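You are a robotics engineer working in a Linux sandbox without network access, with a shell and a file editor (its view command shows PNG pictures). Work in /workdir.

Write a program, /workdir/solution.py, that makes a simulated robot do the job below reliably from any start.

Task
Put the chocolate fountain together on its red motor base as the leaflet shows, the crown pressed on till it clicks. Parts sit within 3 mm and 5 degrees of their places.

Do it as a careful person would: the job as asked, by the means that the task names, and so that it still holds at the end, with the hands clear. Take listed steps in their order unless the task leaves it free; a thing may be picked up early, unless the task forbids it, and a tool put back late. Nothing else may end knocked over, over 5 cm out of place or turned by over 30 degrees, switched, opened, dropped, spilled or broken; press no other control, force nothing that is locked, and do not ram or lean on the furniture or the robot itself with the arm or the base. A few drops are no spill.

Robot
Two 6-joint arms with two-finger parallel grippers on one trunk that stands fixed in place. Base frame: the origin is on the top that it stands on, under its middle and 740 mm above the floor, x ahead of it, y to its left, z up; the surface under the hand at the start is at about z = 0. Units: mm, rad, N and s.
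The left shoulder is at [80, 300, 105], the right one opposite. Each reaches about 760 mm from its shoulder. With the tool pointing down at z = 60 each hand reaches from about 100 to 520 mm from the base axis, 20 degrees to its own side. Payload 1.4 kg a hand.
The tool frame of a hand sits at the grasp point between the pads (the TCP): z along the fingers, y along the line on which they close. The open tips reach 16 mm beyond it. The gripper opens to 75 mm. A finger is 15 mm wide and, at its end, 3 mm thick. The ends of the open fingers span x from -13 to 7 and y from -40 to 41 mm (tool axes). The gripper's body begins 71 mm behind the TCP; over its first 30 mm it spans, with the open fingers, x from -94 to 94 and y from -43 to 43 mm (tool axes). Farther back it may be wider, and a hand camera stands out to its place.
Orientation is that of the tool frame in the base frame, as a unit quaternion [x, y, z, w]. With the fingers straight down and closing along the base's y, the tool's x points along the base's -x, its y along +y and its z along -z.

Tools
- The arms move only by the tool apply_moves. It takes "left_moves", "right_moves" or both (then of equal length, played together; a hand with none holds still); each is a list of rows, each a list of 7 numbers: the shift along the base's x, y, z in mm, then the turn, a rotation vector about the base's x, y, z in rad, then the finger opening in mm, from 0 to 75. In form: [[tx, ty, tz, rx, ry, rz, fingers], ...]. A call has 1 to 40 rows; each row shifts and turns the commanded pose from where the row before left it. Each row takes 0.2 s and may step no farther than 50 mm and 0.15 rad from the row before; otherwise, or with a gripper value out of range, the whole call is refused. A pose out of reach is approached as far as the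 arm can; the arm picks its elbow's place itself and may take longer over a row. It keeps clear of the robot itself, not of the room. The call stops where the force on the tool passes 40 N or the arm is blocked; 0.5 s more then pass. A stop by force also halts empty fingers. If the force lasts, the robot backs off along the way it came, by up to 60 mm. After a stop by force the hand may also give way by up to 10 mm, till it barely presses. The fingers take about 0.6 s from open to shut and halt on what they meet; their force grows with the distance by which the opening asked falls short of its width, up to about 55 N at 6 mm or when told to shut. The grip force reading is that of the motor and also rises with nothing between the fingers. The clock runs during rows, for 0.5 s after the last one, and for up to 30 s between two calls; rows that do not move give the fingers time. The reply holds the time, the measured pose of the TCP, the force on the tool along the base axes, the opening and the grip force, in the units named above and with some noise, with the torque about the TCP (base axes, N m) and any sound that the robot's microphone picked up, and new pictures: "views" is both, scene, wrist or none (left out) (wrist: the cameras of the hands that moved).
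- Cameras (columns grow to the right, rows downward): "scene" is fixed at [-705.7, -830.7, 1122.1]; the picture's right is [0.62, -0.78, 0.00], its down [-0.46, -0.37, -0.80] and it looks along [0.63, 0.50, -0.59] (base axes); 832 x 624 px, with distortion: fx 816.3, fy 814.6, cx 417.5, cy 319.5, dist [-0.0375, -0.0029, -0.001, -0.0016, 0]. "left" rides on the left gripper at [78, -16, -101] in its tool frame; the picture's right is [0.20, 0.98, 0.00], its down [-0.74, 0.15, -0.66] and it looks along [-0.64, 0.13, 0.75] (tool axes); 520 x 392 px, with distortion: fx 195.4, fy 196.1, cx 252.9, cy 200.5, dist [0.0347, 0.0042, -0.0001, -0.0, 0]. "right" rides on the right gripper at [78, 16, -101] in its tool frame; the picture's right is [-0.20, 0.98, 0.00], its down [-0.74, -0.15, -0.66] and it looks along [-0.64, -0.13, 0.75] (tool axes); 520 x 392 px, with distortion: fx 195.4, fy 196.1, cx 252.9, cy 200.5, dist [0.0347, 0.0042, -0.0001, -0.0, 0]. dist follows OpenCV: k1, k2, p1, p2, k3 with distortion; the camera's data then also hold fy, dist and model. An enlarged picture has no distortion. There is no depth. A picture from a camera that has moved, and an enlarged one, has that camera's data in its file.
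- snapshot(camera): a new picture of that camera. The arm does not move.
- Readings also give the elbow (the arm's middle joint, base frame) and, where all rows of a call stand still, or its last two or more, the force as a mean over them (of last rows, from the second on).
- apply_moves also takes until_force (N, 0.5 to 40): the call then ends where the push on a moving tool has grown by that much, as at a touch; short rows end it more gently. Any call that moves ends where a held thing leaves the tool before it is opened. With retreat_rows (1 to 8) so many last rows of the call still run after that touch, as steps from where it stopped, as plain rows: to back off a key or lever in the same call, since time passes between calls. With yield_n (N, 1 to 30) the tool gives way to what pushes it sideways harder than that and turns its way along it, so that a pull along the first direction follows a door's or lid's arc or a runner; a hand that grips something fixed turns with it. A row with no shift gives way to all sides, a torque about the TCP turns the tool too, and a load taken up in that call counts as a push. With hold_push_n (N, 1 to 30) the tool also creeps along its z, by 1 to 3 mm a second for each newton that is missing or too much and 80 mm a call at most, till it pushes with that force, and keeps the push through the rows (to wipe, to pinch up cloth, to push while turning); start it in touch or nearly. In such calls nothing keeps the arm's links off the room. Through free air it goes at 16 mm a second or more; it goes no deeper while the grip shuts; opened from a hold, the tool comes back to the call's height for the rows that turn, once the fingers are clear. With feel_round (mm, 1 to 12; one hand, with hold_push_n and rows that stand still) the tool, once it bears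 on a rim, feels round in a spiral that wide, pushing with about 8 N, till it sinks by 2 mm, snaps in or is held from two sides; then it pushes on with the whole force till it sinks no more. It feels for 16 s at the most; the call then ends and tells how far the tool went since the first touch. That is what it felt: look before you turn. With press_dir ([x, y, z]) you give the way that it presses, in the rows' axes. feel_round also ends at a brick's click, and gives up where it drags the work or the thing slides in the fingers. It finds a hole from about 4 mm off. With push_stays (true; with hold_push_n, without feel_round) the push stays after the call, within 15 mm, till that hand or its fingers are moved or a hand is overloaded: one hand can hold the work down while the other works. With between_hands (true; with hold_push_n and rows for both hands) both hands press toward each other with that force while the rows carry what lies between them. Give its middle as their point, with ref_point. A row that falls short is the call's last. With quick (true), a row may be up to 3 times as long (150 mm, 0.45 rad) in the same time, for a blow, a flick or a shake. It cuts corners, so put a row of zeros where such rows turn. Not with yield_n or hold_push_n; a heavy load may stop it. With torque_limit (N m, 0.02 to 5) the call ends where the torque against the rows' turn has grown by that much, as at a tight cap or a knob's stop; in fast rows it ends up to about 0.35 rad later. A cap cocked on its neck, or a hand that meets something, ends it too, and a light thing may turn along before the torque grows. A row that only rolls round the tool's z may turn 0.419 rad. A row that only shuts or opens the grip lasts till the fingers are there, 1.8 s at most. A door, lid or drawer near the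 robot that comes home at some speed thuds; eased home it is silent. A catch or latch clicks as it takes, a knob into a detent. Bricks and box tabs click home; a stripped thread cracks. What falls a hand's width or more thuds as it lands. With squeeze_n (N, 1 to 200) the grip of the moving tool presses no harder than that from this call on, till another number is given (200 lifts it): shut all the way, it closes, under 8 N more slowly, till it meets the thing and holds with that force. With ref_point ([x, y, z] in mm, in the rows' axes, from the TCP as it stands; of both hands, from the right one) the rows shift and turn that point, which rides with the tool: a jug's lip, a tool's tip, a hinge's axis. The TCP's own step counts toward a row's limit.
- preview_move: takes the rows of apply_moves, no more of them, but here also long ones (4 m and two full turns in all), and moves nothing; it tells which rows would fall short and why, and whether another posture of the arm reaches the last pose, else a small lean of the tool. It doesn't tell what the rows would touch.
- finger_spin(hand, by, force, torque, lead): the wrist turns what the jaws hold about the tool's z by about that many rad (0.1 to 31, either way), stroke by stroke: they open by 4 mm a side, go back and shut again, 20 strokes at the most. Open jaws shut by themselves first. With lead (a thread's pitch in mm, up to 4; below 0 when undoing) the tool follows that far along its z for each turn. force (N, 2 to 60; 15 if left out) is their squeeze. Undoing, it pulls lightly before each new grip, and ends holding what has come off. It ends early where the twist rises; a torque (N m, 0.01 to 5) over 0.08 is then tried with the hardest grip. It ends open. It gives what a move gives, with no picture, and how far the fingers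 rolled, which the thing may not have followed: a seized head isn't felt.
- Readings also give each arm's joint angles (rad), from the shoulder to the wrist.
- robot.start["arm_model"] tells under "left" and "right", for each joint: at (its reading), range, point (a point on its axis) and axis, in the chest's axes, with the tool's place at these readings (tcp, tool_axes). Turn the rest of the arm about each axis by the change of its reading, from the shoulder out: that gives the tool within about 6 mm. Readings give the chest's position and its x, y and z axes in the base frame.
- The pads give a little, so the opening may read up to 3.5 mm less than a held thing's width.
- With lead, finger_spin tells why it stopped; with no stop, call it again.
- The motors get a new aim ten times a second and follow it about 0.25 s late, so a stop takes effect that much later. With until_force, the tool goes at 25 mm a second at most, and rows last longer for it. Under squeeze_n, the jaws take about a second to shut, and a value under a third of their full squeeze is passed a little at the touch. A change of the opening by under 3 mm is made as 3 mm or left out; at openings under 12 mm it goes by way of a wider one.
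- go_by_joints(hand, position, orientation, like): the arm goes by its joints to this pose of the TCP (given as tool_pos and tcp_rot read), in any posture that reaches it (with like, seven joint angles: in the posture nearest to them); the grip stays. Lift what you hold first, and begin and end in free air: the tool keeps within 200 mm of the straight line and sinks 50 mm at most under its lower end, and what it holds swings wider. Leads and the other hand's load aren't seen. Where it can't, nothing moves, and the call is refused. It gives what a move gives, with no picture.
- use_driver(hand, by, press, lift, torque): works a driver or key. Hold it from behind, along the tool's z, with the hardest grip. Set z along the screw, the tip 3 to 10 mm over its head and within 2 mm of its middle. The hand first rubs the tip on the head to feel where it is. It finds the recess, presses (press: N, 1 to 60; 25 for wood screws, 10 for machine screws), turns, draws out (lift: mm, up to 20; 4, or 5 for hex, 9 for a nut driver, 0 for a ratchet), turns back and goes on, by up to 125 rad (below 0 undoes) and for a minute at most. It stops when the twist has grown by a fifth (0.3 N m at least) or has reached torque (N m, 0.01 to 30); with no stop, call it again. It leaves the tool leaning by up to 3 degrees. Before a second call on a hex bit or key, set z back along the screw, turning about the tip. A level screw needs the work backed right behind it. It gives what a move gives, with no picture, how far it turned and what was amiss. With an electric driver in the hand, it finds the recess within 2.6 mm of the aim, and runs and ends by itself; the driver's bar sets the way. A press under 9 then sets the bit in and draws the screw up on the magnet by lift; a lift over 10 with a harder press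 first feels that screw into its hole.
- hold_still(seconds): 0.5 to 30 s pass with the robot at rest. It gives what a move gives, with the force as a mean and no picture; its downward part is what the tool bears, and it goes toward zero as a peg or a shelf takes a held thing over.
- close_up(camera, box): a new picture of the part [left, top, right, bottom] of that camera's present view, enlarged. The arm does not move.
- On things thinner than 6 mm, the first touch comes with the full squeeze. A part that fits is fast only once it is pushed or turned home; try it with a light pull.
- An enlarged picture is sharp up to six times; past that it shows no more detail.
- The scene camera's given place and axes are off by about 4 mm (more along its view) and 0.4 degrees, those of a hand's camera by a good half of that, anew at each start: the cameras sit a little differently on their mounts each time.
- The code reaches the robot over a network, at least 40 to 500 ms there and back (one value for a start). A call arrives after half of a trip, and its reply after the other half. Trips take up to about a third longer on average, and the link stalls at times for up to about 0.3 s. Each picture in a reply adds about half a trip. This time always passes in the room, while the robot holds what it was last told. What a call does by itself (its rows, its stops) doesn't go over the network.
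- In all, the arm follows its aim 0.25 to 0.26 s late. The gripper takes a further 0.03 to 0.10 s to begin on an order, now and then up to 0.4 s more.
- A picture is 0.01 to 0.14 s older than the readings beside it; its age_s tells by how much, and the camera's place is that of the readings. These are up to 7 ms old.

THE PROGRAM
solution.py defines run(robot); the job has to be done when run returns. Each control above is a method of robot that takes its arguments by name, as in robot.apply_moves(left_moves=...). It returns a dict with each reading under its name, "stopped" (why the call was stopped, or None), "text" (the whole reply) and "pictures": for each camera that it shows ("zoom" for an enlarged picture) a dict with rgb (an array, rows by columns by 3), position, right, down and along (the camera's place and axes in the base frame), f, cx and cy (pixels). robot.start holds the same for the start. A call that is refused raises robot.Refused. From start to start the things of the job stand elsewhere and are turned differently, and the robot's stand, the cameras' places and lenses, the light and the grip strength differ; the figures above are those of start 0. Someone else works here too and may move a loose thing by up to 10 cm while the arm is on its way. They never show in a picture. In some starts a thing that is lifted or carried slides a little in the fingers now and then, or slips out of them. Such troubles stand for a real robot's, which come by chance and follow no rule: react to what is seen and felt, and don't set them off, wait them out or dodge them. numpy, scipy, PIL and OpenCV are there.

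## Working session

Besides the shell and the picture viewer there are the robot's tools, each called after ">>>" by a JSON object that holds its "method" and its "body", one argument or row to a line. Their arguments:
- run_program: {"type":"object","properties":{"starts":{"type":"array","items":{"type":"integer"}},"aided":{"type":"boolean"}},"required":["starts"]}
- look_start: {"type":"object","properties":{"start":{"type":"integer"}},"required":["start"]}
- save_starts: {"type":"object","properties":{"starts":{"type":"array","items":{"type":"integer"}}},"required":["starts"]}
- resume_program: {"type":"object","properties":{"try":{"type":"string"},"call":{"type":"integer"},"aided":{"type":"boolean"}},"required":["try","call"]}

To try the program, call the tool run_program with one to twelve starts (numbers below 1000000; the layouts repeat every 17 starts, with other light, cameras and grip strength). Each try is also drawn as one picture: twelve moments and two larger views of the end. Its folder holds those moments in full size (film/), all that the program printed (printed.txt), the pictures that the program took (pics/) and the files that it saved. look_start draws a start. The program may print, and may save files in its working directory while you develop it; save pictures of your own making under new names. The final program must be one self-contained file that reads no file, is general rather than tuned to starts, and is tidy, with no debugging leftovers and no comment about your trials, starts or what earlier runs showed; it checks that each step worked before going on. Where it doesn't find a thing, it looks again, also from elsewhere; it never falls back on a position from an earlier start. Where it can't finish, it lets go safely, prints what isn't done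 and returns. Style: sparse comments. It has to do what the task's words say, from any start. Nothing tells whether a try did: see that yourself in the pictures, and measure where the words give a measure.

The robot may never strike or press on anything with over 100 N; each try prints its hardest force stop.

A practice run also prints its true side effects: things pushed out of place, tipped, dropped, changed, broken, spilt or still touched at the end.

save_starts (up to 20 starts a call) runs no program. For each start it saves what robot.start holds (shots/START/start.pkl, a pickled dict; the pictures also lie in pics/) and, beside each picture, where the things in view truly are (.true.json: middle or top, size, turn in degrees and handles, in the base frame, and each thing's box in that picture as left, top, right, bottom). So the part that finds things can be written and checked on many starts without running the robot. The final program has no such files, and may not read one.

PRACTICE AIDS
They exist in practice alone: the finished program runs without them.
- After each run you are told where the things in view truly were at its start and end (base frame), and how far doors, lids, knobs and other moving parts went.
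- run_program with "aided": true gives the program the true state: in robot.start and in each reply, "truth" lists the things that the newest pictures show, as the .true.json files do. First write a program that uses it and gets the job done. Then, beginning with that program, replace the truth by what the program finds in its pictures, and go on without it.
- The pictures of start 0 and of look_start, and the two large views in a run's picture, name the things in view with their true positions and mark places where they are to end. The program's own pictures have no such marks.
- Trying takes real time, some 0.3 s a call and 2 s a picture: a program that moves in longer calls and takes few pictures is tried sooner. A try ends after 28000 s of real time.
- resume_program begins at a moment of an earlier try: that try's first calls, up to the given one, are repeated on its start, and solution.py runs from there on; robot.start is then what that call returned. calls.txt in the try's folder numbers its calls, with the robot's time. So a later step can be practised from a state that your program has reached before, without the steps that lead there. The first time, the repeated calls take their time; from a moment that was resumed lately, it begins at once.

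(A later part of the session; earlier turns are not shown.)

```bash
cd /workdir && cat src/e_belief.py src/f_arm.py src/g_plan.py src/h_bench.py
```

```text
class Belief:
    """One Gaussian estimate of the arms' and cameras' errors and of the parts' poses."""

    def __init__(self):
        self.x, self.P, self.slots = np.zeros(0), np.zeros((0, 0)), {}

    def add(self, key, sigmas):
        self.slots[key] = slice(len(self.x), len(self.x) + len(sigmas))
        self.x, self.P = np.r_[self.x, np.zeros(len(sigmas))], block_diag(self.P, np.diag(np.square(sigmas)))

    def __getitem__(self, key):
        return self.x[self.slots[key]]

    def columns(self, key, block):
        J = np.zeros((len(block), len(self.x)))
        J[:, self.slots[key]] = block
        return J

    def loosen(self, key, sigmas):
        self.P[self.slots[key], self.slots[key]] += np.diag(np.square(sigmas))

    def forget(self, key, keep, sigmas):
        """Keeps only a share of what is known of an entry; the rest is zero give or take sigmas."""
        scale = np.ones(len(self.x))
        scale[self.slots[key]] = keep
        self.x, self.P = scale * self.x, scale[:, None] * self.P * scale
        self.loosen(key, sigmas * np.sqrt(1 - np.square(keep)))

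    def absorb(self, H, S, match):
        """Takes in a fit that was made with the prior S on the twist H x."""
        gain = self.P @ H.T @ np.linalg.inv(S)
        self.x = self.x + gain @ match.twist
        self.P = self.P - gain @ (S - np.linalg.inv(match.info + np.linalg.inv(S))) @ gain.T
        self.P = (self.P + self.P.T) / 2


class Rider:
    """Something with an uncertain pose that stands on the table or rides on a hand or a part."""

    def __init__(self, belief, name, sigmas, pivot, on=None):
        self.belief, self.name, self.pivot, self.on = belief, name, pivot, on
        belief.add(name, sigmas)

    def carrier(self):
        return self.on.pose() if self.on else (np.zeros(3), np.eye(3))

    def correction(self):
        error = self.belief[self.name]
        E = rot(error[3:])
        return E, self.pivot + error[:3] - E @ self.pivot

    def jacobian(self):
        p, R = self.carrier()
        pivot = p + R @ (self.pivot + self.belief[self.name][:3])
        J = self.belief.columns(self.name, shifted(-pivot) @ block_diag(R, R))
        return J + self.on.jacobian() if self.on else J


class Part(Rider):
    """A part of the fountain; its freedom says how it can move where it is."""
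    STANDING = np.array([1, 1, 0, 0, 0, 0])
    LYING = np.array([1, 1, 0, 0, 0, 0.012])
    SEATED = np.array([0.35, 0.35, 0.4, 0.002, 0.002, 0])
    ASKEW = np.array([1, 1, 1, 0.02, 0.02, 0.02])
    HELD = np.array([1, 0.5, 1, 0.01, 0.025, 0.01])

    def __init__(self, belief, name):
        super().__init__(belief, name, np.zeros(6), np.zeros(3))
        self.freedom = np.zeros(6)
        self.drop()

    def drop(self):
        self.guess, self.on, self.lost = None, None, True

    def put(self, body, freedom, doubt, on=None):
        """Starts a new estimate; the body is given in the axes of what it rides on."""
        self.belief.forget(self.name, 0, doubt * freedom + ([0.2] * 3 + [0.001] * 3))
        self.guess, self.freedom, self.on, self.lost = body, freedom, on, False
        self.pivot = np.zeros(3) if freedom is self.HELD else body.foot

    def loosen(self, doubt):
        self.belief.loosen(self.name, doubt * self.freedom)

    def rock(self):
        """A seated part may have shifted within its play."""
        if self.freedom is self.SEATED:
            self.belief.forget(self.name, np.array([0.85, 0.85, 1, 0, 0, 0]), self.SEATED)

    @property
    def local(self):
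        return self.guess.moved(*self.correction())

    @property
    def body(self):
        p, R = self.carrier()
        return self.local.moved(R, p)

    def pose(self):
        body = self.body
        return body.foot, rot(swing(UP, body.axis))


class Camera(Rider):
    def __init__(self, belief, name, picture, hand=None):
        self.lens = View(picture)
        p, R = hand.chain.forward(hand.q) if hand else (np.zeros(3), np.eye(3))
        self.axes = rot(rotvec(self.lens.axes.T)).T @ R
        sigmas = [1.6] * 3 + [0.004] * 3 if hand else [4] * 3 + [0.006] * 3
        super().__init__(belief, name, sigmas, (self.lens.eye - p) @ R, hand)

    def aim(self, view=None):
        """Gives a view the camera's present pose."""
        view = view or self.lens
        (p, R), (E, t) = self.carrier(), self.correction()
        view.eye, view.axes = R @ (E @ self.pivot + t) + p, self.axes @ (R @ E).T
        return view

    def read(self, picture):
        """The view in a picture; its camera data are also the finest reading of the arm."""
        view = View(picture)
        if self.on:
            R = rot(rotvec(view.axes.T @ self.axes))
            self.on.note(view.eye - R @ self.pivot, R)
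        return self.aim(view)
HAND_BALLS = np.array([(x, y, -72, 17) for x in (-80, -44, -8) for y in (-30, 0, 30)]
                      + [(-44, 0, z, 33) for z in (-105, -135, -166)] + [(x, 0, -118, 12) for x in (0, 22, 44)], float)
FINGER_BALLS = np.array([(-2, 2, 10, 6), (-6, 4, -4, 10), (-6, 8, -24, 13), (-28, 7, -20, 11), (-7, 12, -46, 14),
                         (-34, 12, -42, 14), (-60, 12, -45, 14), (-82, 12, -55, 12)], float)
# Link, share of its length, offset from its line, radius.
LINK_BALLS = [(0, 0, 0, 48), (0, 0.33, 0, 42), (0, 0.66, 0, 42), (1, 0, 0, 48), (1, 0.07, 55, 42), (1, 0.28, 44, 38),
              (1, 0.5, 31, 36), (1, 0.75, 15, 38), (2, 0, 0, 42), (2, 0.5, 0, 40), (2, 1, 0, 36)]


class Arm:
    """One arm: what its readings mean in truth, and how to steer its sticky joints."""
    SLOP = np.array([2.5, 1.5, 1.5, 2, 2, 3]) / 1000
    FRICTION = np.array([6, 10, 11, 11, 8, 7]) / 1000
    STIFFNESS = np.array([80, 80, 80, 10, 10, 10]) * 1000

    def __init__(self, robot, side, belief):
        self.robot, self.side, self.belief = robot, side, belief
        self.chain = Chain(robot.start["arm_model"][side])
        self.lag = np.outer([-1, 1], self.FRICTION)
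        self.load = self.grip = self.camera = self.q = None
        self.heard, self.pinch = "", 0
        belief.add((side, "offset"), [0.015, 0.02, 0.025, 0.055, 0.04, 0.06])
        belief.add((side, "sag"), [0, 0.03, 0.04, 0.06, 0.04, 0])
        belief.add((side, "slop"), self.SLOP)
        belief.add((side, "mount"), [11, 5, 5, 0.005, 0.012, 0.001])
        self.read(robot.start)
        self.command, self.width = self.q, 75

    def read(self, reply):
        self.note(np.array(reply[self.side + "_tool_pos"]), Rotation.from_quat(reply[self.side + "_tcp_rot"]).as_matrix())
        self.opening, self.force = reply[self.side + "_opening"], np.array(reply[self.side + "_wrist_force"])
        self.heard += str(reply.get("heard") or "")

    def note(self, p, R):
        q = self.chain.inverse(p, R)[0]
        if self.q is not None:
            self.travelled(np.abs(q - self.q))
        self.q = q

    def travelled(self, way):
        """The gears' play is new after a move, and the model of the arm is a little less sure."""
        self.belief.forget((self.side, "slop"), np.exp(-np.maximum(way - 0.0015, 0) / 0.01), self.SLOP)
        self.belief.loosen((self.side, "offset"), 0.0012 * np.sqrt(way))

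    def error(self, q):
        offset, sag, slop = (self.belief[self.side, key] for key in ("offset", "sag", "slop"))
        return offset + slop + sag * self.chain.screws(q)[1]

    def mount(self):
        error = self.belief[self.side, "mount"]
        E = rot(error[3:])
        return E, self.chain.foot + error[:3] - E @ self.chain.foot

    def links(self, q):
        (E, t), (*points, R) = self.mount(), self.chain.links(q + self.error(q))
        return [p @ E.T + t for p in points] + [E @ R]

    def pose(self, q=None):
        return self.links(self.q if q is None else q)[-2:]

    def jacobian(self):
        screws, lever = self.chain.screws(self.q + self.error(self.q))
        blocks = dict(offset=screws.T, slop=screws.T, sag=screws.T * lever, mount=shifted(-self.chain.foot))
        return sum(self.belief.columns((self.side, key), block) for key, block in blocks.items())

    def solve(self, p, R):
        """The readings at which the tool truly has a pose, and their room to the limits."""
        E, t = self.mount()
        q, room = self.chain.inverse((p - t) @ E, E.T @ R)
        q = q - self.error(q - self.error(q))
        return q, np.minimum(room + 0.04, np.minimum(q - self.chain.low, self.chain.high - q).min(-1))

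    def balls(self, q, opening, load=None):
        """Centres and radii of balls that cover the arm's links, then its hand and the load (in tool axes)."""
        *joints, p, R = self.links(q)
        local = [HAND_BALLS, [(*(self.camera.pivot + [6, 0, -8]), 17)]]
        local += [(FINGER_BALLS + [0, opening / 2, 0, 0]) * [1, s, 1, 1] for s in (1, -1)]
        if load is not None:
            local.append(np.insert(load.cloud(25), 3, 3, axis=1))
        local = np.vstack(local)
        normal = unit(np.cross(joints[2] - joints[1], polar(q[..., 0] + np.pi / 2)))
        links = np.stack([joints[i] + t * (joints[i + 1] - joints[i]) + off * normal for i, t, off, _ in LINK_BALLS], -2)
        hand = p[..., None, :] + local[:, :3] @ np.swapaxes(R, -1, -2)
        return np.concatenate([links, hand], -2), np.r_[[b[3] for b in LINK_BALLS], local[:, 3]]

    def blockers(self, q=None):
        q = self.q if q is None else q
        centres, radii = self.balls(q, self.opening)
        n = len(LINK_BALLS) + len(HAND_BALLS)
        used = np.r_[:len(LINK_BALLS), n - 3:n + 1]
        links = Balls(np.vstack([centres[used], self.chain.foot + 40 * UP]), np.r_[radii[used], 50])
        return hand_hulls(*self.pose(q), self.opening) + [links]

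    def rows(self, commands):
        P, R = self.chain.forward(np.vstack([self.command, commands]))
        return np.c_[np.diff(P, axis=0), rotvec(R[1:] @ R[:-1].transpose(0, 2, 1)), np.full(len(commands), self.width)]

    def play(self, commands, **options):
        """Sends joint commands as rows."""
        rows = self.rows(commands)
        splits = np.maximum(norm(rows[:, :3], axis=1) / 42, norm(rows[:, 3:6], axis=1) / 0.13).astype(int) + 1
        commands = np.vstack([np.linspace(a, b, n + 1)[1:] for a, b, n in zip([self.command, *commands], commands, splits)])
        for batch in np.split(commands, range(40, len(commands), 40)):
            reply = self.robot.apply_moves(**{self.side + "_moves": self.rows(batch).tolist()}, **options)
            self.read(reply)
            self.command = self.q if reply["stopped"] else batch[-1]
            if self.load and abs(self.opening - self.pinch) > 3.5:
                self.pinch = self.opening
                raise Trouble("the %s slipped in the fingers" % self.load.name)
            if reply["stopped"]:
                raise Trouble("the %s arm was stopped: %s" % (self.side, reply["stopped"]))

    def follow(self, path, free=True):
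        """Goes along a path of readings, leading each joint by its friction; in free air it learns that lead."""
        steps = np.diff(np.vstack([self.q, path]), axis=0)
        way = np.abs(steps).sum(0)
        up = 0.5 + 0.5 * np.sign(steps) * (way > 0.0012)
        self.play(path + self.lag[0] * (1 - up) + self.lag[1] * up)
        if free:
            miss = path[-1] - self.q
            gain = np.where(np.abs(miss) > 0.008, 0.6, 0.25)
            self.lag += gain * miss * np.array([1 - 0.3 * up[-1], 0.7 + 0.3 * up[-1]])

    def sweep(self, *postures, pace=1.0):
        """Readings row by row along straight lines in joint space, eased at both ends."""
        path = []
        for a, b in zip((self.q,) + postures, postures):
            line = np.linspace(a, b, 12)
            P, R = self.chain.forward(line)
            turn = norm(rotvec(R[1:] @ R[:-1].transpose(0, 2, 1)), axis=1).max()
            n = int(11 * max(norm(np.diff(P, axis=0), axis=1).max() / 24, turn / 0.07) / pace) + 1
            path.append(a + np.outer(0.5 - 0.5 * np.cos(np.pi * np.arange(1, n + 1) / n), b - a))
        return np.vstack(path)

    def glide(self, p, R, stride=8.0, free=True):
        """Takes the tool along a straight line to a pose."""
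        p0, R0 = self.pose()
        turn = rotvec(R @ R0.T)
        t = np.linspace(0, 1, int(max(norm(p - p0) / stride, norm(turn) / 0.04)) + 2)[1:, None]
        path, room = self.solve(p0 + t * (p - p0), rot(t * turn) @ R0)
        if room.min() < -0.02 or np.abs(np.diff(np.vstack([self.q, path]), axis=0)).max() > 0.3:
            raise Trouble("the hand cannot go that way")
        self.follow(path, free)

    def fingers(self, width, **options):
        self.width = width
        self.play(np.array([self.command] * 2), **options)

    def push(self, rest, point, force):
        """Leans the joints from a resting command so that a point of the hand presses straight down."""
        levers = (self.chain.screws(self.q + self.error(self.q))[0] @ shifted(point).T)[:, 2]
        self.play(np.linspace(self.command, rest - force * levers / self.STIFFNESS, 4)[1:])
MAST = Balls(np.r_[[[0, 0, 20], [0, 0, 70]], np.linspace([-5, 0, 115], [-175, 0, 580], 16), [[-165, 0, 640], [-135, 0, 710]]],
             np.r_[52, 45, [26] * 16, 40, 75])
PADS = {"basin": (0, 0, 15.5), "auger": (-3, 0, 9)}
TIP = (3.5, 0, 15.5)
PIN = 31.7
HEADINGS = np.arange(36) * np.pi / 18


def pose_for(load, foot, axis, R):
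    """The tool pose nearest the axes R that gives a load this foot and axis."""
    R = rot(swing(R @ load.axis, axis)) @ R
    return foot - R @ load.foot, R


class Grip:
    """How a part is meant to sit in the fingers: pinched at a height where it has a width, its axis tilted to them."""

    def __init__(self, name, height, width, tilt):
        self.height, self.width, self.open = height, width, min(width + 25, 75)
        axis = np.array([-np.sin(tilt), 0, -np.cos(tilt)])
        self.load = Body(name, PADS.get(name, TIP) - height * axis, axis)

    def poses(self, body):
        if body.axis[2] > 0.7:
            R = hand_rotation(HEADINGS, np.arccos(-self.load.axis[2]))
        else:
            R = about(body.axis, rad([0, -12, 12, -24, 24])) @ hand_rotation(bearing(-self.load.axis[0] * body.axis), 0)
        return pose_for(self.load, body.foot, body.axis, R)


def grips(name, height, width, *tilts):
    return [Grip(name, height, width, tilt) for tilt in rad(tilts)]


class Step:
    """How a part is put on. Heights are those of its foot above its support's foot. At each gate's height the
    part's mouth has to pass an edge, with no more sideways error than the gate allows."""

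    def __init__(self, support, hover, gates, seat, holds, mouth=0.0, stop=-1.5, guided=False):
        self.support, self.hover, self.gates, self.seat, self.grips = support, hover, gates, seat, holds
        self.mouth, self.stop, self.guided = mouth, seat + stop, guided
        self.rests = [seat] + [height for height, _ in gates]


STEPS = {
    "basin": Step("base", 112, [(101, 4), (88, 1.5)], 67, grips("basin", 7, 25.6, 30, 20, 38)),
    "tower": Step("basin", 46, [(33, 4), (19.1, 0.7)], 2.3, grips("tower", 72, 44, 42, 50, 58)),
    "large": Step("tower", 164, [(135.5, 4), (105.2, 2.6), (75.2, 1.2)], 43.5, grips("large", 23, 50, 48, 44, 54),
                  mouth=18.5, guided=True),
    "medium": Step("tower", 164, [(135.5, 2.6), (105.2, 1.2)], 75.7, grips("medium", 23, 45, 42, 48, 35, 54),
                   mouth=18.5, guided=True),
    "small": Step("tower", 164, [(135.5, 0.6)], 105.7, grips("small", 23, 40, 42, 48, 35, 54), mouth=18.5),
    "auger": Step("tower", 166, [(154, 1.8)], 19, grips("auger", 148, 12, 80, 90, 73, 100), stop=3),
    "crown": Step("tower", 188, [(169.4, 2), (154, 0.6)], 144.4, grips("crown", 5, 40, 42, 48, 35)),
}
STEPS["auger"].rests = [19, PIN]
LYING_GRIPS = {"auger": grips("auger", 70, 22, 90, -90, 105, -70), "tower": grips("tower", 138, 34, 70, 58)}


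def relay_grips(body):
    if body.axis[2] < 0.7:
        return LYING_GRIPS[body.name]
    usual = STEPS[body.name].grips[0]
    return grips(body.name, usual.height, usual.width, *((40, 55, 28) if body.name == "tower" else (35, 20, 48, 6)))


class Space:
    """What an arm has to keep clear of."""

    def __init__(self, arm, points, balls):
        self.arm, self.tree = arm, KDTree(np.vstack(points))
        self.centres, self.radii = np.vstack([c for c, _ in balls]), np.concatenate([r for _, r in balls])

    def gap(self, q, opening, load=None):
        """The least distance from the arm at these readings to anything else, up to 40 mm."""
        C, r = self.arm.balls(q, opening, load)
        gap = np.minimum(self.tree.query(C, distance_upper_bound=95)[0] - r, 40)
        n = len(LINK_BALLS)
        rigid = n + len(HAND_BALLS) + 1
        gap[..., :3] = 40
        gap[..., :rigid] = np.minimum(gap[..., :rigid], C[..., :rigid, 2] - r[:rigid] + 6)
        gap[..., rigid:] = np.minimum(gap[..., rigid:], C[..., rigid:, 2] - r[rigid:] + 18)
        squares = (C * C).sum(-1)[..., None] - 2 * C @ self.centres.T + (self.centres ** 2).sum(1)
        gap = np.minimum(gap, (np.sqrt(np.maximum(squares, 0)) - self.radii).min(-1) - r - 8)
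        own = np.concatenate([C[..., :4, :], np.broadcast_to(self.arm.chain.foot + 40 * UP, C[..., :1, :].shape)], -2)
        apart = norm(C[..., n:, None, :] - own[..., None, :, :], axis=-1).min(-1) - r[n:] - 52
        return np.minimum(gap.min(-1), apart.min(-1))

    def merit(self, p, R, opening, load=None):
        """How good each row of poses is to pass through; below zero it won't do."""
        q, room = self.arm.solve(p, np.broadcast_to(R, p.shape + (3,)))
        room = room.min(-1)
        merit = np.full(len(q), -9.0)
        ok = room > 0.05
        if ok.any():
            gap = self.gap(q[ok], opening, load).min(-1)
            ease = 1 - 0.25 * np.abs(q[ok, :, 4]).max(-1) - 0.06 * np.abs(q[ok, :, 5]).max(-1)
            merit[ok] = np.minimum((gap - 3) / 25, 1) * np.minimum(room[ok] / 0.22, 1) * ease
        return merit

    def route(self, goal, opening, load=None):
        """Postures on a free way to the goal, or None."""
        arm, start = self.arm, self.arm.q
        tilts = [np.arccos(np.clip(-arm.pose(q)[1][2, 2], -1, 1)) for q in (start, goal)]
        yaw, out, z = combinations(np.linspace(start[0], goal[0], 3), [170, 270, 370], [170, 260, 340, 420])
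        tilt = np.maximum(np.mean(tilts), (z - 110) / 300)
        vias, room = arm.solve(arm.chain.foot + out[:, None] * polar(yaw) + np.outer(z, UP), hand_rotation(yaw, tilt))
        lifted = [arm.solve(p + np.outer([50, 100, 160], UP), np.array([R] * 3)) for p, R in map(arm.pose, (start, goal))]
        vias, room = (np.concatenate(a) for a in zip((vias, room), *lifted))
        vias = vias[room > 0.05]
        nodes = np.vstack([start, goal, vias[self.gap(vias, opening, load) > 12]])
        for clearance in (24, 14, 6):
            way = self.search(nodes, clearance, opening, load)
            if way:
                return nodes[way[1:]]
        return None

    def search(self, nodes, clearance, opening, load):
        """The shortest chain of free straight moves from the first posture to the second."""
        ends = self.gap(nodes, opening, load) - 3
        cost = norm((nodes[:, None] - nodes) * [1.5, 1.5, 1.2, 0.8, 0.6, 0.3], axis=-1) + 0.15
        checked = set()
        for _ in range(200):
            total, previous = dijkstra(cost, indices=0, return_predecessors=True)
            if not np.isfinite(total[1]):
                break
            way = [1]
            while way[0]:
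                way.insert(0, previous[way[0]])
            for i, j in set(zip(way, way[1:])) - checked:
                checked.add((i, j))
                t = np.linspace(0, 1, int(cost[i, j] * 22) + 3)
                rise = 3 * clearance * cost[i, j]
                need = np.minimum(clearance, np.minimum(ends[i] + rise * t, ends[j] + rise * (1 - t)))
                if (self.gap(nodes[i] + np.outer(t, nodes[j] - nodes[i]), opening, load) < need).any():
                    cost[i, j] = 0
                    break
            else:
                return way
        return None


class Bench:
    """The robot, the parts and what else stands on the table, as far as the cameras tell."""

    def __init__(self, robot):
        self.robot, self.belief = robot, Belief()
        pictures = robot.start["pictures"]
        self.arms = [Arm(robot, side, self.belief) for side in ("left", "right")]
        for arm in self.arms:
            arm.camera = Camera(self.belief, arm.side, pictures[arm.side], arm)
        self.scene = Camera(self.belief, "scene", pictures["scene"])
        self.parts = {name: Part(self.belief, name) for name in SHAPES}
        self.stack = [self.parts["base"]]
        self.clutter = np.zeros((0, 3))

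    def other(self, arm):
        return self.arms[arm is self.arms[0]]

    def known(self, but=()):
        return [part for part in self.parts.values() if part.guess and part not in but]

    def settle(self, camera, view=None):
        """Brings a view up to date with the estimate."""
        view = camera.aim(view)
        view.blockers = [MAST] + [b for arm in self.arms for b in arm.blockers()]
        return view

    def picture(self, camera, points=None, border=0.0):
        """A new view, enlarged on the points if any are given."""
        if points is None:
            return self.settle(camera, camera.read(self.robot.snapshot(camera=camera.name)["pictures"][camera.name]))
        lens = camera.aim()
        uv = lens.project(points)
        uv = uv[lens.inside(uv, 0)]
        if not len(uv):
            return self.picture(camera)
        low, high = uv.min(0), uv.max(0)
        share = ((high - low + 2 * border * lens.scale(points.mean(0)) + 8) / lens.size).max()
        half = np.clip(max(share, lens.scale(points.mean(0)) / 5.5), 1 / 6, 1) * lens.size / 2
        centre = np.clip((low + high) / 2, half, lens.size - half)
        box = [int(round(v)) for v in (*(centre - half), *(centre + half))]
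        return self.settle(camera, camera.read(self.robot.close_up(camera=camera.name, box=box)["pictures"]["zoom"]))

    def doubt(self, camera, part, play=0.1):
        """How a part's pose before a camera depends on the estimate, and its covariance."""
        middle = part.body.middle
        H = shifted(middle) @ (part.jacobian() - camera.jacobian())
        depth = (middle - camera.aim().eye) * (0.012 if part.name == "auger" else 0.003)
        noise = block_diag(play ** 2 * np.eye(3) + np.outer(depth, depth), 0.004 ** 2 * np.eye(3))
        return H, H @ self.belief.P @ H.T + noise

    def spread(self, camera, part):
        return np.sqrt(np.diag(self.doubt(camera, part)[1])[:3].max())

    def measure(self, camera, view, part, doubts=(0, 2.5, 7), along=()):
        """Fits a part, and others along with it, allowing for ever larger moves; returns None where it is hidden."""
        self.settle(camera, view)
        group = [part, *(p for p in along if p is not part)]
        others, before = [p.body for p in self.known(group)], self.belief.P
        good = 0.43 if part.name in ("auger", "tower") else 0.5
        best = None
        for doubt in doubts:
            self.belief.P = before.copy()
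            part.loosen(doubt)
            H, S = self.doubt(camera, part, 0.5 if group[1:] else 0.1)
            match = fit(view, [p.body for p in group], S, others)
            if match.count < 30:
                break
            strain = match.twist @ np.linalg.solve(S, match.twist)
            score = match.score - 0.018 * min(doubt, 7)
            if best is None or score - 0.004 * strain > best[0]:
                best = score - 0.004 * strain, score, match, H, S, self.belief.P
            if match.score > good + 0.1 and strain < 16:
                break
        self.belief.P = before
        if best is None:
            return None
        _, score, match, H, S, P = best
        if score < good:
            return False
        self.belief.P = P
        self.belief.absorb(H, S, match)
        return True

    def look(self, camera, *parts, doubts=(0, 2.5, 7), focus=None):
        """Takes a picture of some parts and measures each; the fountain is first found as a whole."""
        stacked = [part for part in parts if part in self.stack]
        unsure = stacked and self.stack[1:] and self.spread(camera, stacked[0]) > 1.2
        points = np.vstack([part.body.cloud(25) for part in (*parts, *(self.stack if unsure else ()))])
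        if focus is not None and not unsure:
            points = points[norm(points - focus, axis=1) < 60]
        if not self.settle(camera).sees(points).any():
            return [None] * len(parts)
        view = self.picture(camera, points, 3 + 3 * max(self.spread(camera, part) for part in parts))
        whole = unsure and self.measure(camera, view, self.stack[0], along=self.stack)
        found = [self.measure(camera, view, part, (0,) if part in self.stack[1:] else doubts) for part in parts]
        return [True if whole and part in stacked else result for part, result in zip(parts, found)]

    def likeliest(self, part, cameras, choices):
        """The index of the pose of a part that the cameras bear out best, or None, and the views taken."""
        points = np.vstack([body.cloud(25) for body in choices])
        views = [(camera, self.picture(camera, points, 12)) for camera in cameras if self.settle(camera).sees(points).any()]
        others, scores = [p.body for p in self.known([part])], np.zeros(len(choices))
        for camera, view in views:
            for i, body in enumerate(choices):
                match = fit(view, [body], [2, 2, 2, 0.04, 0.04, 0.04], others)
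                paint = likeness(view, match.bodies[0], np.zeros((1, 3)), others)[0][0] if part.name == "crown" else 1
                scores[i] += max(match.score * min(paint / 0.3, 1) - 0.4, -0.05) * (match.count >= 30)
        self.note(part.name, scores)
        return scores.argmax() if scores.max() > 0.12 else None, views

    def space(self, arm, but=(), hollow=None, postures=None):
        """The obstacles for an arm, less some parts and a column round a point."""
        other = self.other(arm)
        points = [part.body.cloud(9) for part in self.known(but) if part.on not in self.arms]
        if hollow is not None:
            points = [P[norm(level(P - hollow), axis=1) > 45] for P in points]
        balls = [other.balls(q, other.width, other.load and other.load.local) for q in postures or [other.q]]
        return Space(arm, [self.clutter, *points], [(MAST.centres, MAST.radii), *balls])
```

```bash
cd /workdir && cat src/i_find.py src/j_survey.py src/k_handle.py
```

```text
PAINT = dict(base="red", crown="red", tower="pale", auger="dark", basin="steel", large="steel", medium="steel", small="steel")
LYING = dict(auger=11.3, tower=22)
CELL = 5
TABLE = np.stack(np.meshgrid(np.arange(-60, 760, CELL), np.arange(-850, 900, CELL), 0.0, indexing="ij"), -1)[:, :, 0]


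def paint_maps(view):
    """Which pixels show the table's wood, and which have each of the parts' colours."""
    if "paint" not in view.maps:
        smooth = cv2.GaussianBlur(view.rgb.astype(np.float32) / 255, (0, 0), 0.8)
        hsv = cv2.cvtColor(smooth, cv2.COLOR_RGB2HSV)
        hue, sat, value = np.moveaxis(hsv, 2, 0)
        uv = view.project(np.array(combinations(np.linspace(80, 450, 30), np.linspace(-450, 500, 60), [0])).T)
        h, s, v = view.sample(hsv, uv[None])[0].T
        bare = view.inside(uv) & (h > 25) & (h < 55) & (s > 0.2) & (s < 0.8) & (v > 0.25)
        h, s = (np.median(np.r_[x[bare], [usual] * 20]) for x, usual in ((h, 36), (s, 0.5)))
        glare = np.clip((value - 0.85) / 0.15, 0, 1)
        wood = (hue > h - 11) & (hue < h + 10 + 10 * glare) & (sat > 0.55 * s) & (sat < s + 0.33) & (value > 0.2)
        view.maps["paint"] = dict(wood=wood, red=((hue < 17) | (hue > 340)) & (sat > 0.45) & (value > 0.12),
                                  pale=(sat < 0.8 * s) & (value > 0.3), steel=sat < 0.75 * s, dark=value < 0.42,
                                  paper=(sat < 0.45 * s) & (value > 0.45),
                                  sheen=~wood & (value > 0.97) & (hue > 40) & (hue < 63) & (sat > 0.08))
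    return view.maps["paint"]


def resting(name, place, heading=None):
    """A part on the table with its middle over a place: upright, or lying towards a heading."""
    if heading is None:
        return Body(name, level(place))
    axis = polar(heading)
    return Body(name, level(place) + LYING[name] * UP - SHAPES[name].height / 2 * axis, axis)


def likeness(view, body, shifts, others=()):
    """For a body at each shift: how much of it has its colour, and how much of the table round it is bare."""
    maps, cloud = paint_maps(view), body.cloud(body.shape.radius / 2)
    inner = 0.9 * (cloud[np.linspace(0, len(cloud) - 1, 30).astype(int)] - body.middle) + body.middle
    ways = polar(np.arange(33) * np.pi / 16)
    rim = level(cloud[(cloud @ ways.T).argmax(0)]) + 12 * ways
    run = np.r_[0, np.cumsum(norm(np.diff(rim, axis=0), axis=1))]
    ring = np.array([np.interp(np.arange(18) * run[-1] / 18, run, x) for x in rim.T]).T
    shares = []
    for points, paint in ((inner, PAINT[body.name]), (ring, "wood")):
        P = shifts[:, None] + points
        seen = view.sees(P[0], others) if len(P) == 1 else True
        shares.append((view.lookup(maps[paint], P) & seen).sum(1) / max(np.mean(seen), 0.5) / len(points))
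    return shares


def auger_likeness(view, body):
    """Near 1 where a dark rod is thick at its foot, ribbed further on and thin at its top."""
    side = body.frame(view.eye)[1]

    def dark(low, high, *offsets):
        height, offset = combinations(np.linspace(low, high, 15), offsets)
        return view.lookup(paint_maps(view)["dark"], body.foot + np.outer(height, body.axis) + np.outer(offset, side)).mean()

    shares = [dark(5, 155, 0), dark(3, 14, -7, 7), 1 - dark(138, 157, -10, 10), 1 - dark(-25, -10, 0), 1 - dark(170, 185, 0)]
    return 1.15 * np.prod(np.minimum(0.3 + np.array(shares), 1))


def table_scores(view, body, places):
    """How well a body, shifted to each place, matches the colours and edges of a view."""
    scores = np.minimum(np.prod(likeness(view, body, places), 0) / 0.4, 1)
    scores[scores < 0.4] = 0
    cells = np.where(scores[:, None] > 0, np.rint(places / 45) * 45, np.nan)
    for cell in np.unique(cells[scores > 0], axis=0):
        here = (cells == cell).all(1)
        line = Outline(view, [body.moved(shift=cell)], (), cell, 4.0)
        uv = line.uv + np.einsum("nij,mj->mni", line.motion[..., :3], places[here] - cell)
        scores[here] *= view.edge_score(uv, line.normal, 4).sum(1) / (len(line.uv) + 20)
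    return scores


def judge(view, body, others):
    """Fits a body on the table; returns how well it then matches, and the body."""
    spread = [7, 7, 3, 0.01, 0.01, 0.01] if body.axis[2] > 0.7 else [12, 12, 1.5, 0.01, 0.01, 0.06]
    match = fit(view, [body], spread, others)
    body = match.bodies[0]
    paint, bare = likeness(view, body, np.zeros((1, 3)), others)
    merit = match.score * min(match.count / 40, 1) * min(paint[0] / 0.5, 1) * min(bare[0] / 0.5, 1)
    if body.name == "auger":
        merit *= auger_likeness(view, body)
    return merit, resting(body.name, body.middle, None if body.axis[2] > 0.7 else bearing(body.axis))


def sightings(view, name, others, lying):
    """Places on the table where a view seems to show a part, as (merit, body), the best first."""
    shape = SHAPES[name]
    places = TABLE.reshape(-1, 3)
    middles = places + (LYING[name] if lying else shape.height / 2) * UP
    near = cv2.dilate(paint_maps(view)[PAINT[name]].astype(np.uint8), np.ones((9, 9)))
    places = places[view.sees(middles) & view.lookup(near, middles)]
    for body in others:
        if body.axis[2] > 0.7:
            places = places[norm(level(places - body.foot), axis=1) > body.shape.radius + 0.7 * shape.radius]
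    if not len(places):
        return []
    headings = np.arange(24) * np.pi / 24 if lying else [None]
    scores = np.array([table_scores(view, resting(name, 0 * UP, h), places) for h in headings])
    score, turn, found = scores.max(0), scores.argmax(0), []
    while len(found) < 4 + 6 * lying and score.max() > 0.05:
        i = score.argmax()
        score[norm(places - places[i], axis=1) < 40] = 0
        for heading in (headings[turn[i]], headings[turn[i]] + np.pi) if lying else headings:
            found.append(judge(view, resting(name, places[i], heading), others))
    return sorted(found, key=lambda f: -f[0])


def disc(radius):
    return cv2.getStructuringElement(cv2.MORPH_ELLIPSE, (2 * int(radius / CELL) + 1,) * 2)


def skyline(heights):
    """Points on the tops and sides of a height map of the table."""
    heights, places = cv2.dilate(heights, np.ones((2, 2)))[::2, ::2], TABLE[::2, ::2]
    floor = cv2.erode(heights, np.ones((3, 3)))
    return np.vstack([(places + (heights - drop)[..., None] * UP)[(heights - drop >= floor) & (heights > drop)]
                      for drop in range(0, 300, 15)])
class Survey(Bench):
    """Finds the parts and maps what else stands on the table."""
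    SWEEPS = [((-65, -20, 25), (240, 240, 0.45)), ((-85, -40, 5, 50, 80), (185, 195, 0.3))]

    def __init__(self, robot):
        super().__init__(robot)
        self.bare, self.seen, self.white = (np.zeros(TABLE.shape[:2], int) for _ in range(3))
        self.own = (np.abs(TABLE[..., 0] - 20) < 70) & (np.abs(TABLE[..., 1]) < 430)
        self.clutter = skyline(np.clip(165 + 1.8 * (TABLE[..., 0] - 480), 165, 290) * ~self.own)

    def travel(self, arm, goal):
        route = self.space(arm).route(goal, arm.width, arm.load and arm.load.local)
        if route is None:
            raise Trouble("there is no free way for the %s arm" % arm.side)
        arm.follow(arm.sweep(*route, pace=0.7 if arm.load else 1.0))

    def park(self, arm):
        outward = np.sign(arm.chain.foot[1])
        yaw, out = combinations(outward * np.array([0.7, 0.2, 1.2, -0.3]), [190, 250])
        p, R = arm.chain.foot + out[:, None] * polar(yaw) + 300 * UP, hand_rotation(yaw, 0.65)
        merit = self.space(arm).merit(p[:, None], R[:, None], arm.width)
        i = np.argmax(merit - 0.02 * np.arange(len(p)))
        goal = arm.solve(p[i], R[i])[0]
        if np.abs(goal - arm.q).max() > 0.05:
            self.travel(arm, goal)

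    def rise(self):
        for arm in self.arms:
            p, R = arm.pose()
            arm.glide(p + 60 * UP, about(np.cross(UP, polar(arm.q[0])), -0.25) @ R)

    def overview(self):
        return self.scene, self.picture(self.scene, TABLE[12:-30:10, 60:-35:10].reshape(-1, 3) + 50 * UP, 40)

    def outlooks(self, yaws, stance):
        """Yields views of the table, from the fixed camera and from each hand as it turns."""
        out, z, tilt = np.array([stance, (200, 290, 0.65), (200, 360, 0.95)]).T
        for arm in self.arms:
            self.park(arm)
        yield self.overview()
        for arm in self.arms:
            for yaw in np.sign(arm.chain.foot[1]) * rad(yaws):
                P, R = arm.chain.foot + np.outer(out, polar(yaw)) + np.outer(z, UP), hand_rotation(yaw, tilt)
                for i in np.flatnonzero(self.space(arm).merit(P[:, None], R[:, None], arm.width) > 0.1)[:1]:
                    self.travel(arm, arm.solve(P[i], R[i])[0])
                    yield arm.camera, self.picture(arm.camera)
                    if abs(yaw) == rad(abs(yaws[0])):
                        yield self.overview()
            self.park(arm)

    def review(self, camera, view):
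        """Measures the known parts in a view, and with them the camera; tells whether any was found."""
        parts = [p for p in self.known() if p.on not in self.arms and view.sees(p.body.cloud(25)).mean() > 0.3]
        parts.sort(key=lambda p: norm(p.body.middle - view.eye) / np.sqrt(p.body.shape.radius))
        if parts[1:]:
            self.measure(camera, view, parts[0], (0,), along=parts)
        found = [self.measure(camera, view, part, (0,)) for part in parts]
        self.settle(camera, view)
        return any(found)

    def identify(self, part, views, clues, fallen):
        """Weighs the places where the views show a part; returns the body if one is well borne out."""
        others = [p.body for p in self.known([part])]
        for lying in [True] if part.name == "auger" else [False, True][:1 + (fallen and part.name in LYING)]:
            clues += [(body, []) for merit, body in sightings(views[-1], part.name, others, lying)[:2] if merit > 0.35]
        for body, votes in clues:
            for view in views[len(votes):]:
                clear = view.sees(body.cloud(15), others).mean() > 0.7 and view.scale(body.middle) > 0.3
                votes.append(max(judge(view, body, others)[0] - 0.45, -0.12) if clear else 0)
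        free = [(sum(votes), body) for body, votes in clues if all(norm(body.middle - b.middle) > 40 for b in others)]
        support, body = max(free, key=lambda clue: clue[0], default=(0, None))
        return body if support > 0.2 else None

    def find(self, parts, first=False):
        """Looks round until the parts are found; the first time it also maps the whole table."""
        views, clues = [], {part: [] for part in parts}
        for part in parts:
            part.drop()
        for sweep in self.SWEEPS:
            charts = []
            for camera, view in self.outlooks(*sweep):
                steady = self.review(camera, view) or camera is self.scene
                views.append(view)
                for part in [part for part in parts if not part.guess]:
                    body = self.identify(part, views, clues[part], not first)
                    if body:
                        part.put(body, Part.STANDING if body.axis[2] > 0.7 else Part.LYING, 12)
                        self.measure(camera, view, part, (0,))
                if steady or any(self.spread(camera, part) < 10 for part in self.known()):
                    charts.append(self.settle(camera, view))
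                if not first and all(part.guess for part in parts):
                    break
            for view in charts:
                self.chart(view)
            self.map_clutter()
            if all(part.guess for part in parts):
                return True
        return False

    def find_fountain(self):
        """Finds the base again, with all that is on it."""
        base = self.stack[0]
        if not self.stack[1:]:
            return self.find([base])
        views = (pair for sweep in self.SWEEPS for pair in self.outlooks(*sweep))
        base.lost = not any(self.measure(camera, view, base, (0, 10, 50), along=self.stack) for camera, view in views)
        return not base.lost

    def chart(self, view):
        """Notes where a view shows the bare table and where something else."""
        maps = paint_maps(view)
        covered = np.zeros(maps["wood"].shape, np.uint8)
        for part in self.known():
            uv = view.project(part.body.cloud(15))
            if view.inside(uv).any():
                cv2.fillConvexPoly(covered, cv2.convexHull(uv[uv[:, 0] > -1e4].astype(np.int32)), 1)
        seen = view.sees(TABLE.reshape(-1, 3)).reshape(self.bare.shape) & ~view.lookup(cv2.dilate(covered, disc(25)), TABLE)
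        seen &= ~view.lookup(maps["sheen"], TABLE)
        self.bare += seen & view.lookup(cv2.erode(np.uint8(maps["wood"]), np.ones((2, 2))), TABLE)
        self.white += seen & view.lookup(maps["paper"], TABLE)
        self.seen += seen

    def map_clutter(self):
        """What never showed as bare table is taken for a box, or for a leaflet leaning back where it is white."""
        for part in self.known():
            if part.on is None:
                near = KDTree(level(part.body.cloud(12))).query(TABLE, distance_upper_bound=18)[0]
                self.bare += np.isfinite(near)
        taken = cv2.morphologyEx(np.uint8((self.seen > 0) & (self.bare == 0) & ~self.own), cv2.MORPH_OPEN, disc(12))
        paper = cv2.morphologyEx(np.uint8(2 * self.white > self.seen) * taken, cv2.MORPH_CLOSE, disc(40))
        paper = cv2.dilate(cv2.morphologyEx(paper, cv2.MORPH_OPEN, disc(90)), disc(40))
        front = np.maximum.accumulate(np.where(taken, -60, TABLE[..., 0]))
        self.heights = taken * np.where((paper > 0) & (front > 150), np.minimum(1.8 * (TABLE[..., 0] - front), 280), 125)
        self.clutter = skyline(self.heights)
class Handler(Survey):
    """Takes parts up, sets them down and moves them to where they are easier to take."""
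    SQUEEZE = 30
    APPROACH = np.array([95.0, 45, 0])

    def __init__(self, robot):
        super().__init__(robot)
        self.setbacks, self.borders = 0, None

    def whim(self):
        """After a setback, choices are varied."""
        return RNG.uniform(0.4, 1) if self.setbacks else 1.0

    def around(self, arm, part):
        """The obstacles for a hand that works on a part."""
        return self.space(arm, [part], self.stack[0].body.foot if part.on else None)

    def best_grasp(self, space, body, grip):
        P, R = grip.poses(body)
        line = np.concatenate([P[:, None] - self.APPROACH[:, None] * R[:, None, :, 2], P[:, None] + 50 * UP], 1)
        merit = space.merit(line, R[:, None], grip.open)
        i = merit.argmax()
        return merit[i], R[i]

    def take(self, arm, part, grip):
        R = self.best_grasp(self.around(arm, part), part.body, grip)[1]
        arm.grip, arm.width = grip, grip.open

        def goal(back):
            body = part.body
            p, axes = pose_for(grip.load, body.foot, body.axis, R)
            return p - back * axes[:, 2], axes

        self.travel(arm, arm.solve(*goal(self.APPROACH[0]))[0])
        for back in (self.APPROACH[1], 15, 0, 0, 0, 0, 0):
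            part.loosen(0.5)
            if not self.look(arm.camera, part)[0] and back > 0 and not self.look(self.scene, part, doubts=(0,))[0]:
                raise Lost(part)
            miss = goal(0)[0] - arm.pose()[0]
            if norm(level(miss)) < 1.8 and abs(miss[2]) < 1.3:
                break
            arm.glide(*goal(back), free=back > 0)
        p, R = arm.pose()
        local, on_table = part.body.moved(R.T, -R.T @ p), part.on is None
        arm.fingers(0, squeeze_n=self.SQUEEZE)
        if abs(arm.opening - grip.width + 1) > 4:
            raise Lost(part)
        pinch, axis = local.at(grip.height) * [1, 0, 1], unit(local.axis * [1, 0, 1])
        part.put(Body(part.name, pinch - grip.height * axis, axis), Part.HELD, 1.5, arm)
        arm.load, arm.pinch = part, arm.opening
        self.weigh(arm)
        if on_table:
            for height in (20, 50):
                arm.glide(p + height * UP, R)
            self.look(arm.camera, part)

    def check_load(self, arm):
        """Finds out whether a hand still has its load, and how far that has slid."""
        part, arm.load = arm.load, None
        for _ in range(2):
            arm.fingers(0, squeeze_n=self.SQUEEZE)
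        if arm.opening < 5:
            part.drop()
            return
        arm.load, arm.pinch = part, arm.opening
        slides, body = np.arange(-6, 84, 6), part.body
        best, views = self.likeliest(part, [arm.camera, self.scene], [body.moved(shift=-s * body.axis) for s in slides])
        if best is not None:
            part.put(part.local.moved(shift=-slides[best] * part.local.axis), Part.HELD, 2.5, arm)
        for camera, view in views:
            self.measure(camera, view, part)

    def weigh(self, arm):
        self.belief.loosen((arm.side, "sag"), [0, 0.008, 0.01, 0.015, 0.01, 0])

    def withdraw(self, arm):
        """Takes the open hand back from what it held, by the roomiest short way."""
        p, R = arm.pose()
        ways = np.array([unit(up * UP - back * R[:, 2]) for back, up in ((1, 0), (1, 0.5), (1, 1.5), (0, 1))])
        line = p + ways[:, None] * np.array([[25], [55]])
        q, room = arm.solve(line, np.broadcast_to(R, line.shape + (3,)))
        gap = self.space(arm).gap(q, arm.width)
        merit = np.minimum(gap, 20).sum(1) + 500 * np.minimum(room.min(1) - 0.04, 0)
        if room[merit.argmax()].min() > 0:
            arm.glide(line[merit.argmax(), -1], R, free=False)

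    def let_go(self, arm, body, freedom, on=None):
        arm.load.put(body, freedom, 1.5, on)
        arm.load = None
        arm.fingers(arm.grip.open)
        self.weigh(arm)
        self.withdraw(arm)

    def free_places(self, part, count):
        """Poses for a part on the bare table, well away from everything else."""
        things = KDTree(level(np.vstack([self.clutter, *(p.body.cloud(12) for p in self.known([part]))])))
        places = TABLE[(self.bare > 0) & (TABLE[..., 0] > 100)]
        found = []
        for place in RNG.permutation(places[(places[:, :2] @ self.borders[:, :2].T + self.borders[:, 2] < 0).all(1)])[:3000]:
            body = resting(part.name, place, RNG.uniform(-np.pi, np.pi) if part.name == "auger" else None)
            cloud = level(body.cloud(20))
            inside = (cloud[:, :2] @ self.borders[:, :2].T + self.borders[:, 2] < 0).all() and cloud[:, 0].min() > 80
            if inside and things.query(cloud)[0].min() > 25:
                found.append(body)
            if len(found) == count:
                break
        return found

    def set_down(self, arm, body):
        part = arm.load
        R = self.best_grasp(self.space(arm), body, arm.grip)[1]
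        self.travel(arm, arm.solve(*pose_for(part.local, body.foot + 45 * UP, body.axis, R))[0])
        for height in (30, 15, 5, -1.5):
            part.loosen(0.3)
            for camera in (arm.camera, self.scene):
                self.look(camera, part)
            p, R = pose_for(part.local, body.foot + height * UP, body.axis, R)
            arm.glide(p, R, stride=5, free=False)
            if arm.pose()[0][2] > p[2] + 6:
                break
        standing = body.axis[2] > 0.7
        self.let_go(arm, resting(part.name, part.body.middle, None if standing else bearing(part.body.axis)),
                    Part.STANDING if standing else Part.LYING)
        self.look(arm.camera, part)

    def put_aside(self, arm):
        """Sets the load down on the table near the hand."""
        space, here = self.space(arm), arm.load.body.middle
        options = [(self.best_grasp(space, body, arm.grip)[0] / (200 + norm(body.middle - here)), body)
                   for body in self.free_places(arm.load, 150)]
        merit, body = max(options, key=lambda option: option[0], default=(0, None))
        if merit <= 0:
            raise Trouble("there is no room to set the %s down" % arm.load.name)
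        self.set_down(arm, body)

    def relay(self, part, finishes):
        """Moves a part to a place where one of the finishes (merit, arm, grip) can take it."""
        spaces = {arm: self.space(arm, [part]) for arm in self.arms}
        starts = [(self.best_grasp(spaces[arm], part.body, grip)[0] * self.whim() * 0.93 ** rank, arm, grip)
                  for arm in self.arms for rank, grip in enumerate(relay_grips(part.body))]
        starts = sorted((s for s in starts if s[0] > 0), key=lambda s: -s[0])[:4]
        best = (0, None, None, None)
        for body in self.free_places(part, 400 if part.name == "auger" else 100) if starts else ():
            then = max((merit * self.best_grasp(spaces[arm], body, grip)[0] for merit, arm, grip in finishes), default=0)
            for merit, arm, grip in starts:
                if merit * then > best[0]:
                    merit *= then * self.best_grasp(spaces[arm], body, grip)[0] / (1 + norm(body.middle - part.body.middle) / 1500)
                    best = max(best, (merit, arm, grip, body), key=lambda option: option[0])
        _, arm, grip, body = best
        if arm is None:
            raise Trouble("no hand can get at the %s" % part.name)
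        self.take(arm, part, grip)
        self.set_down(arm, body)
```

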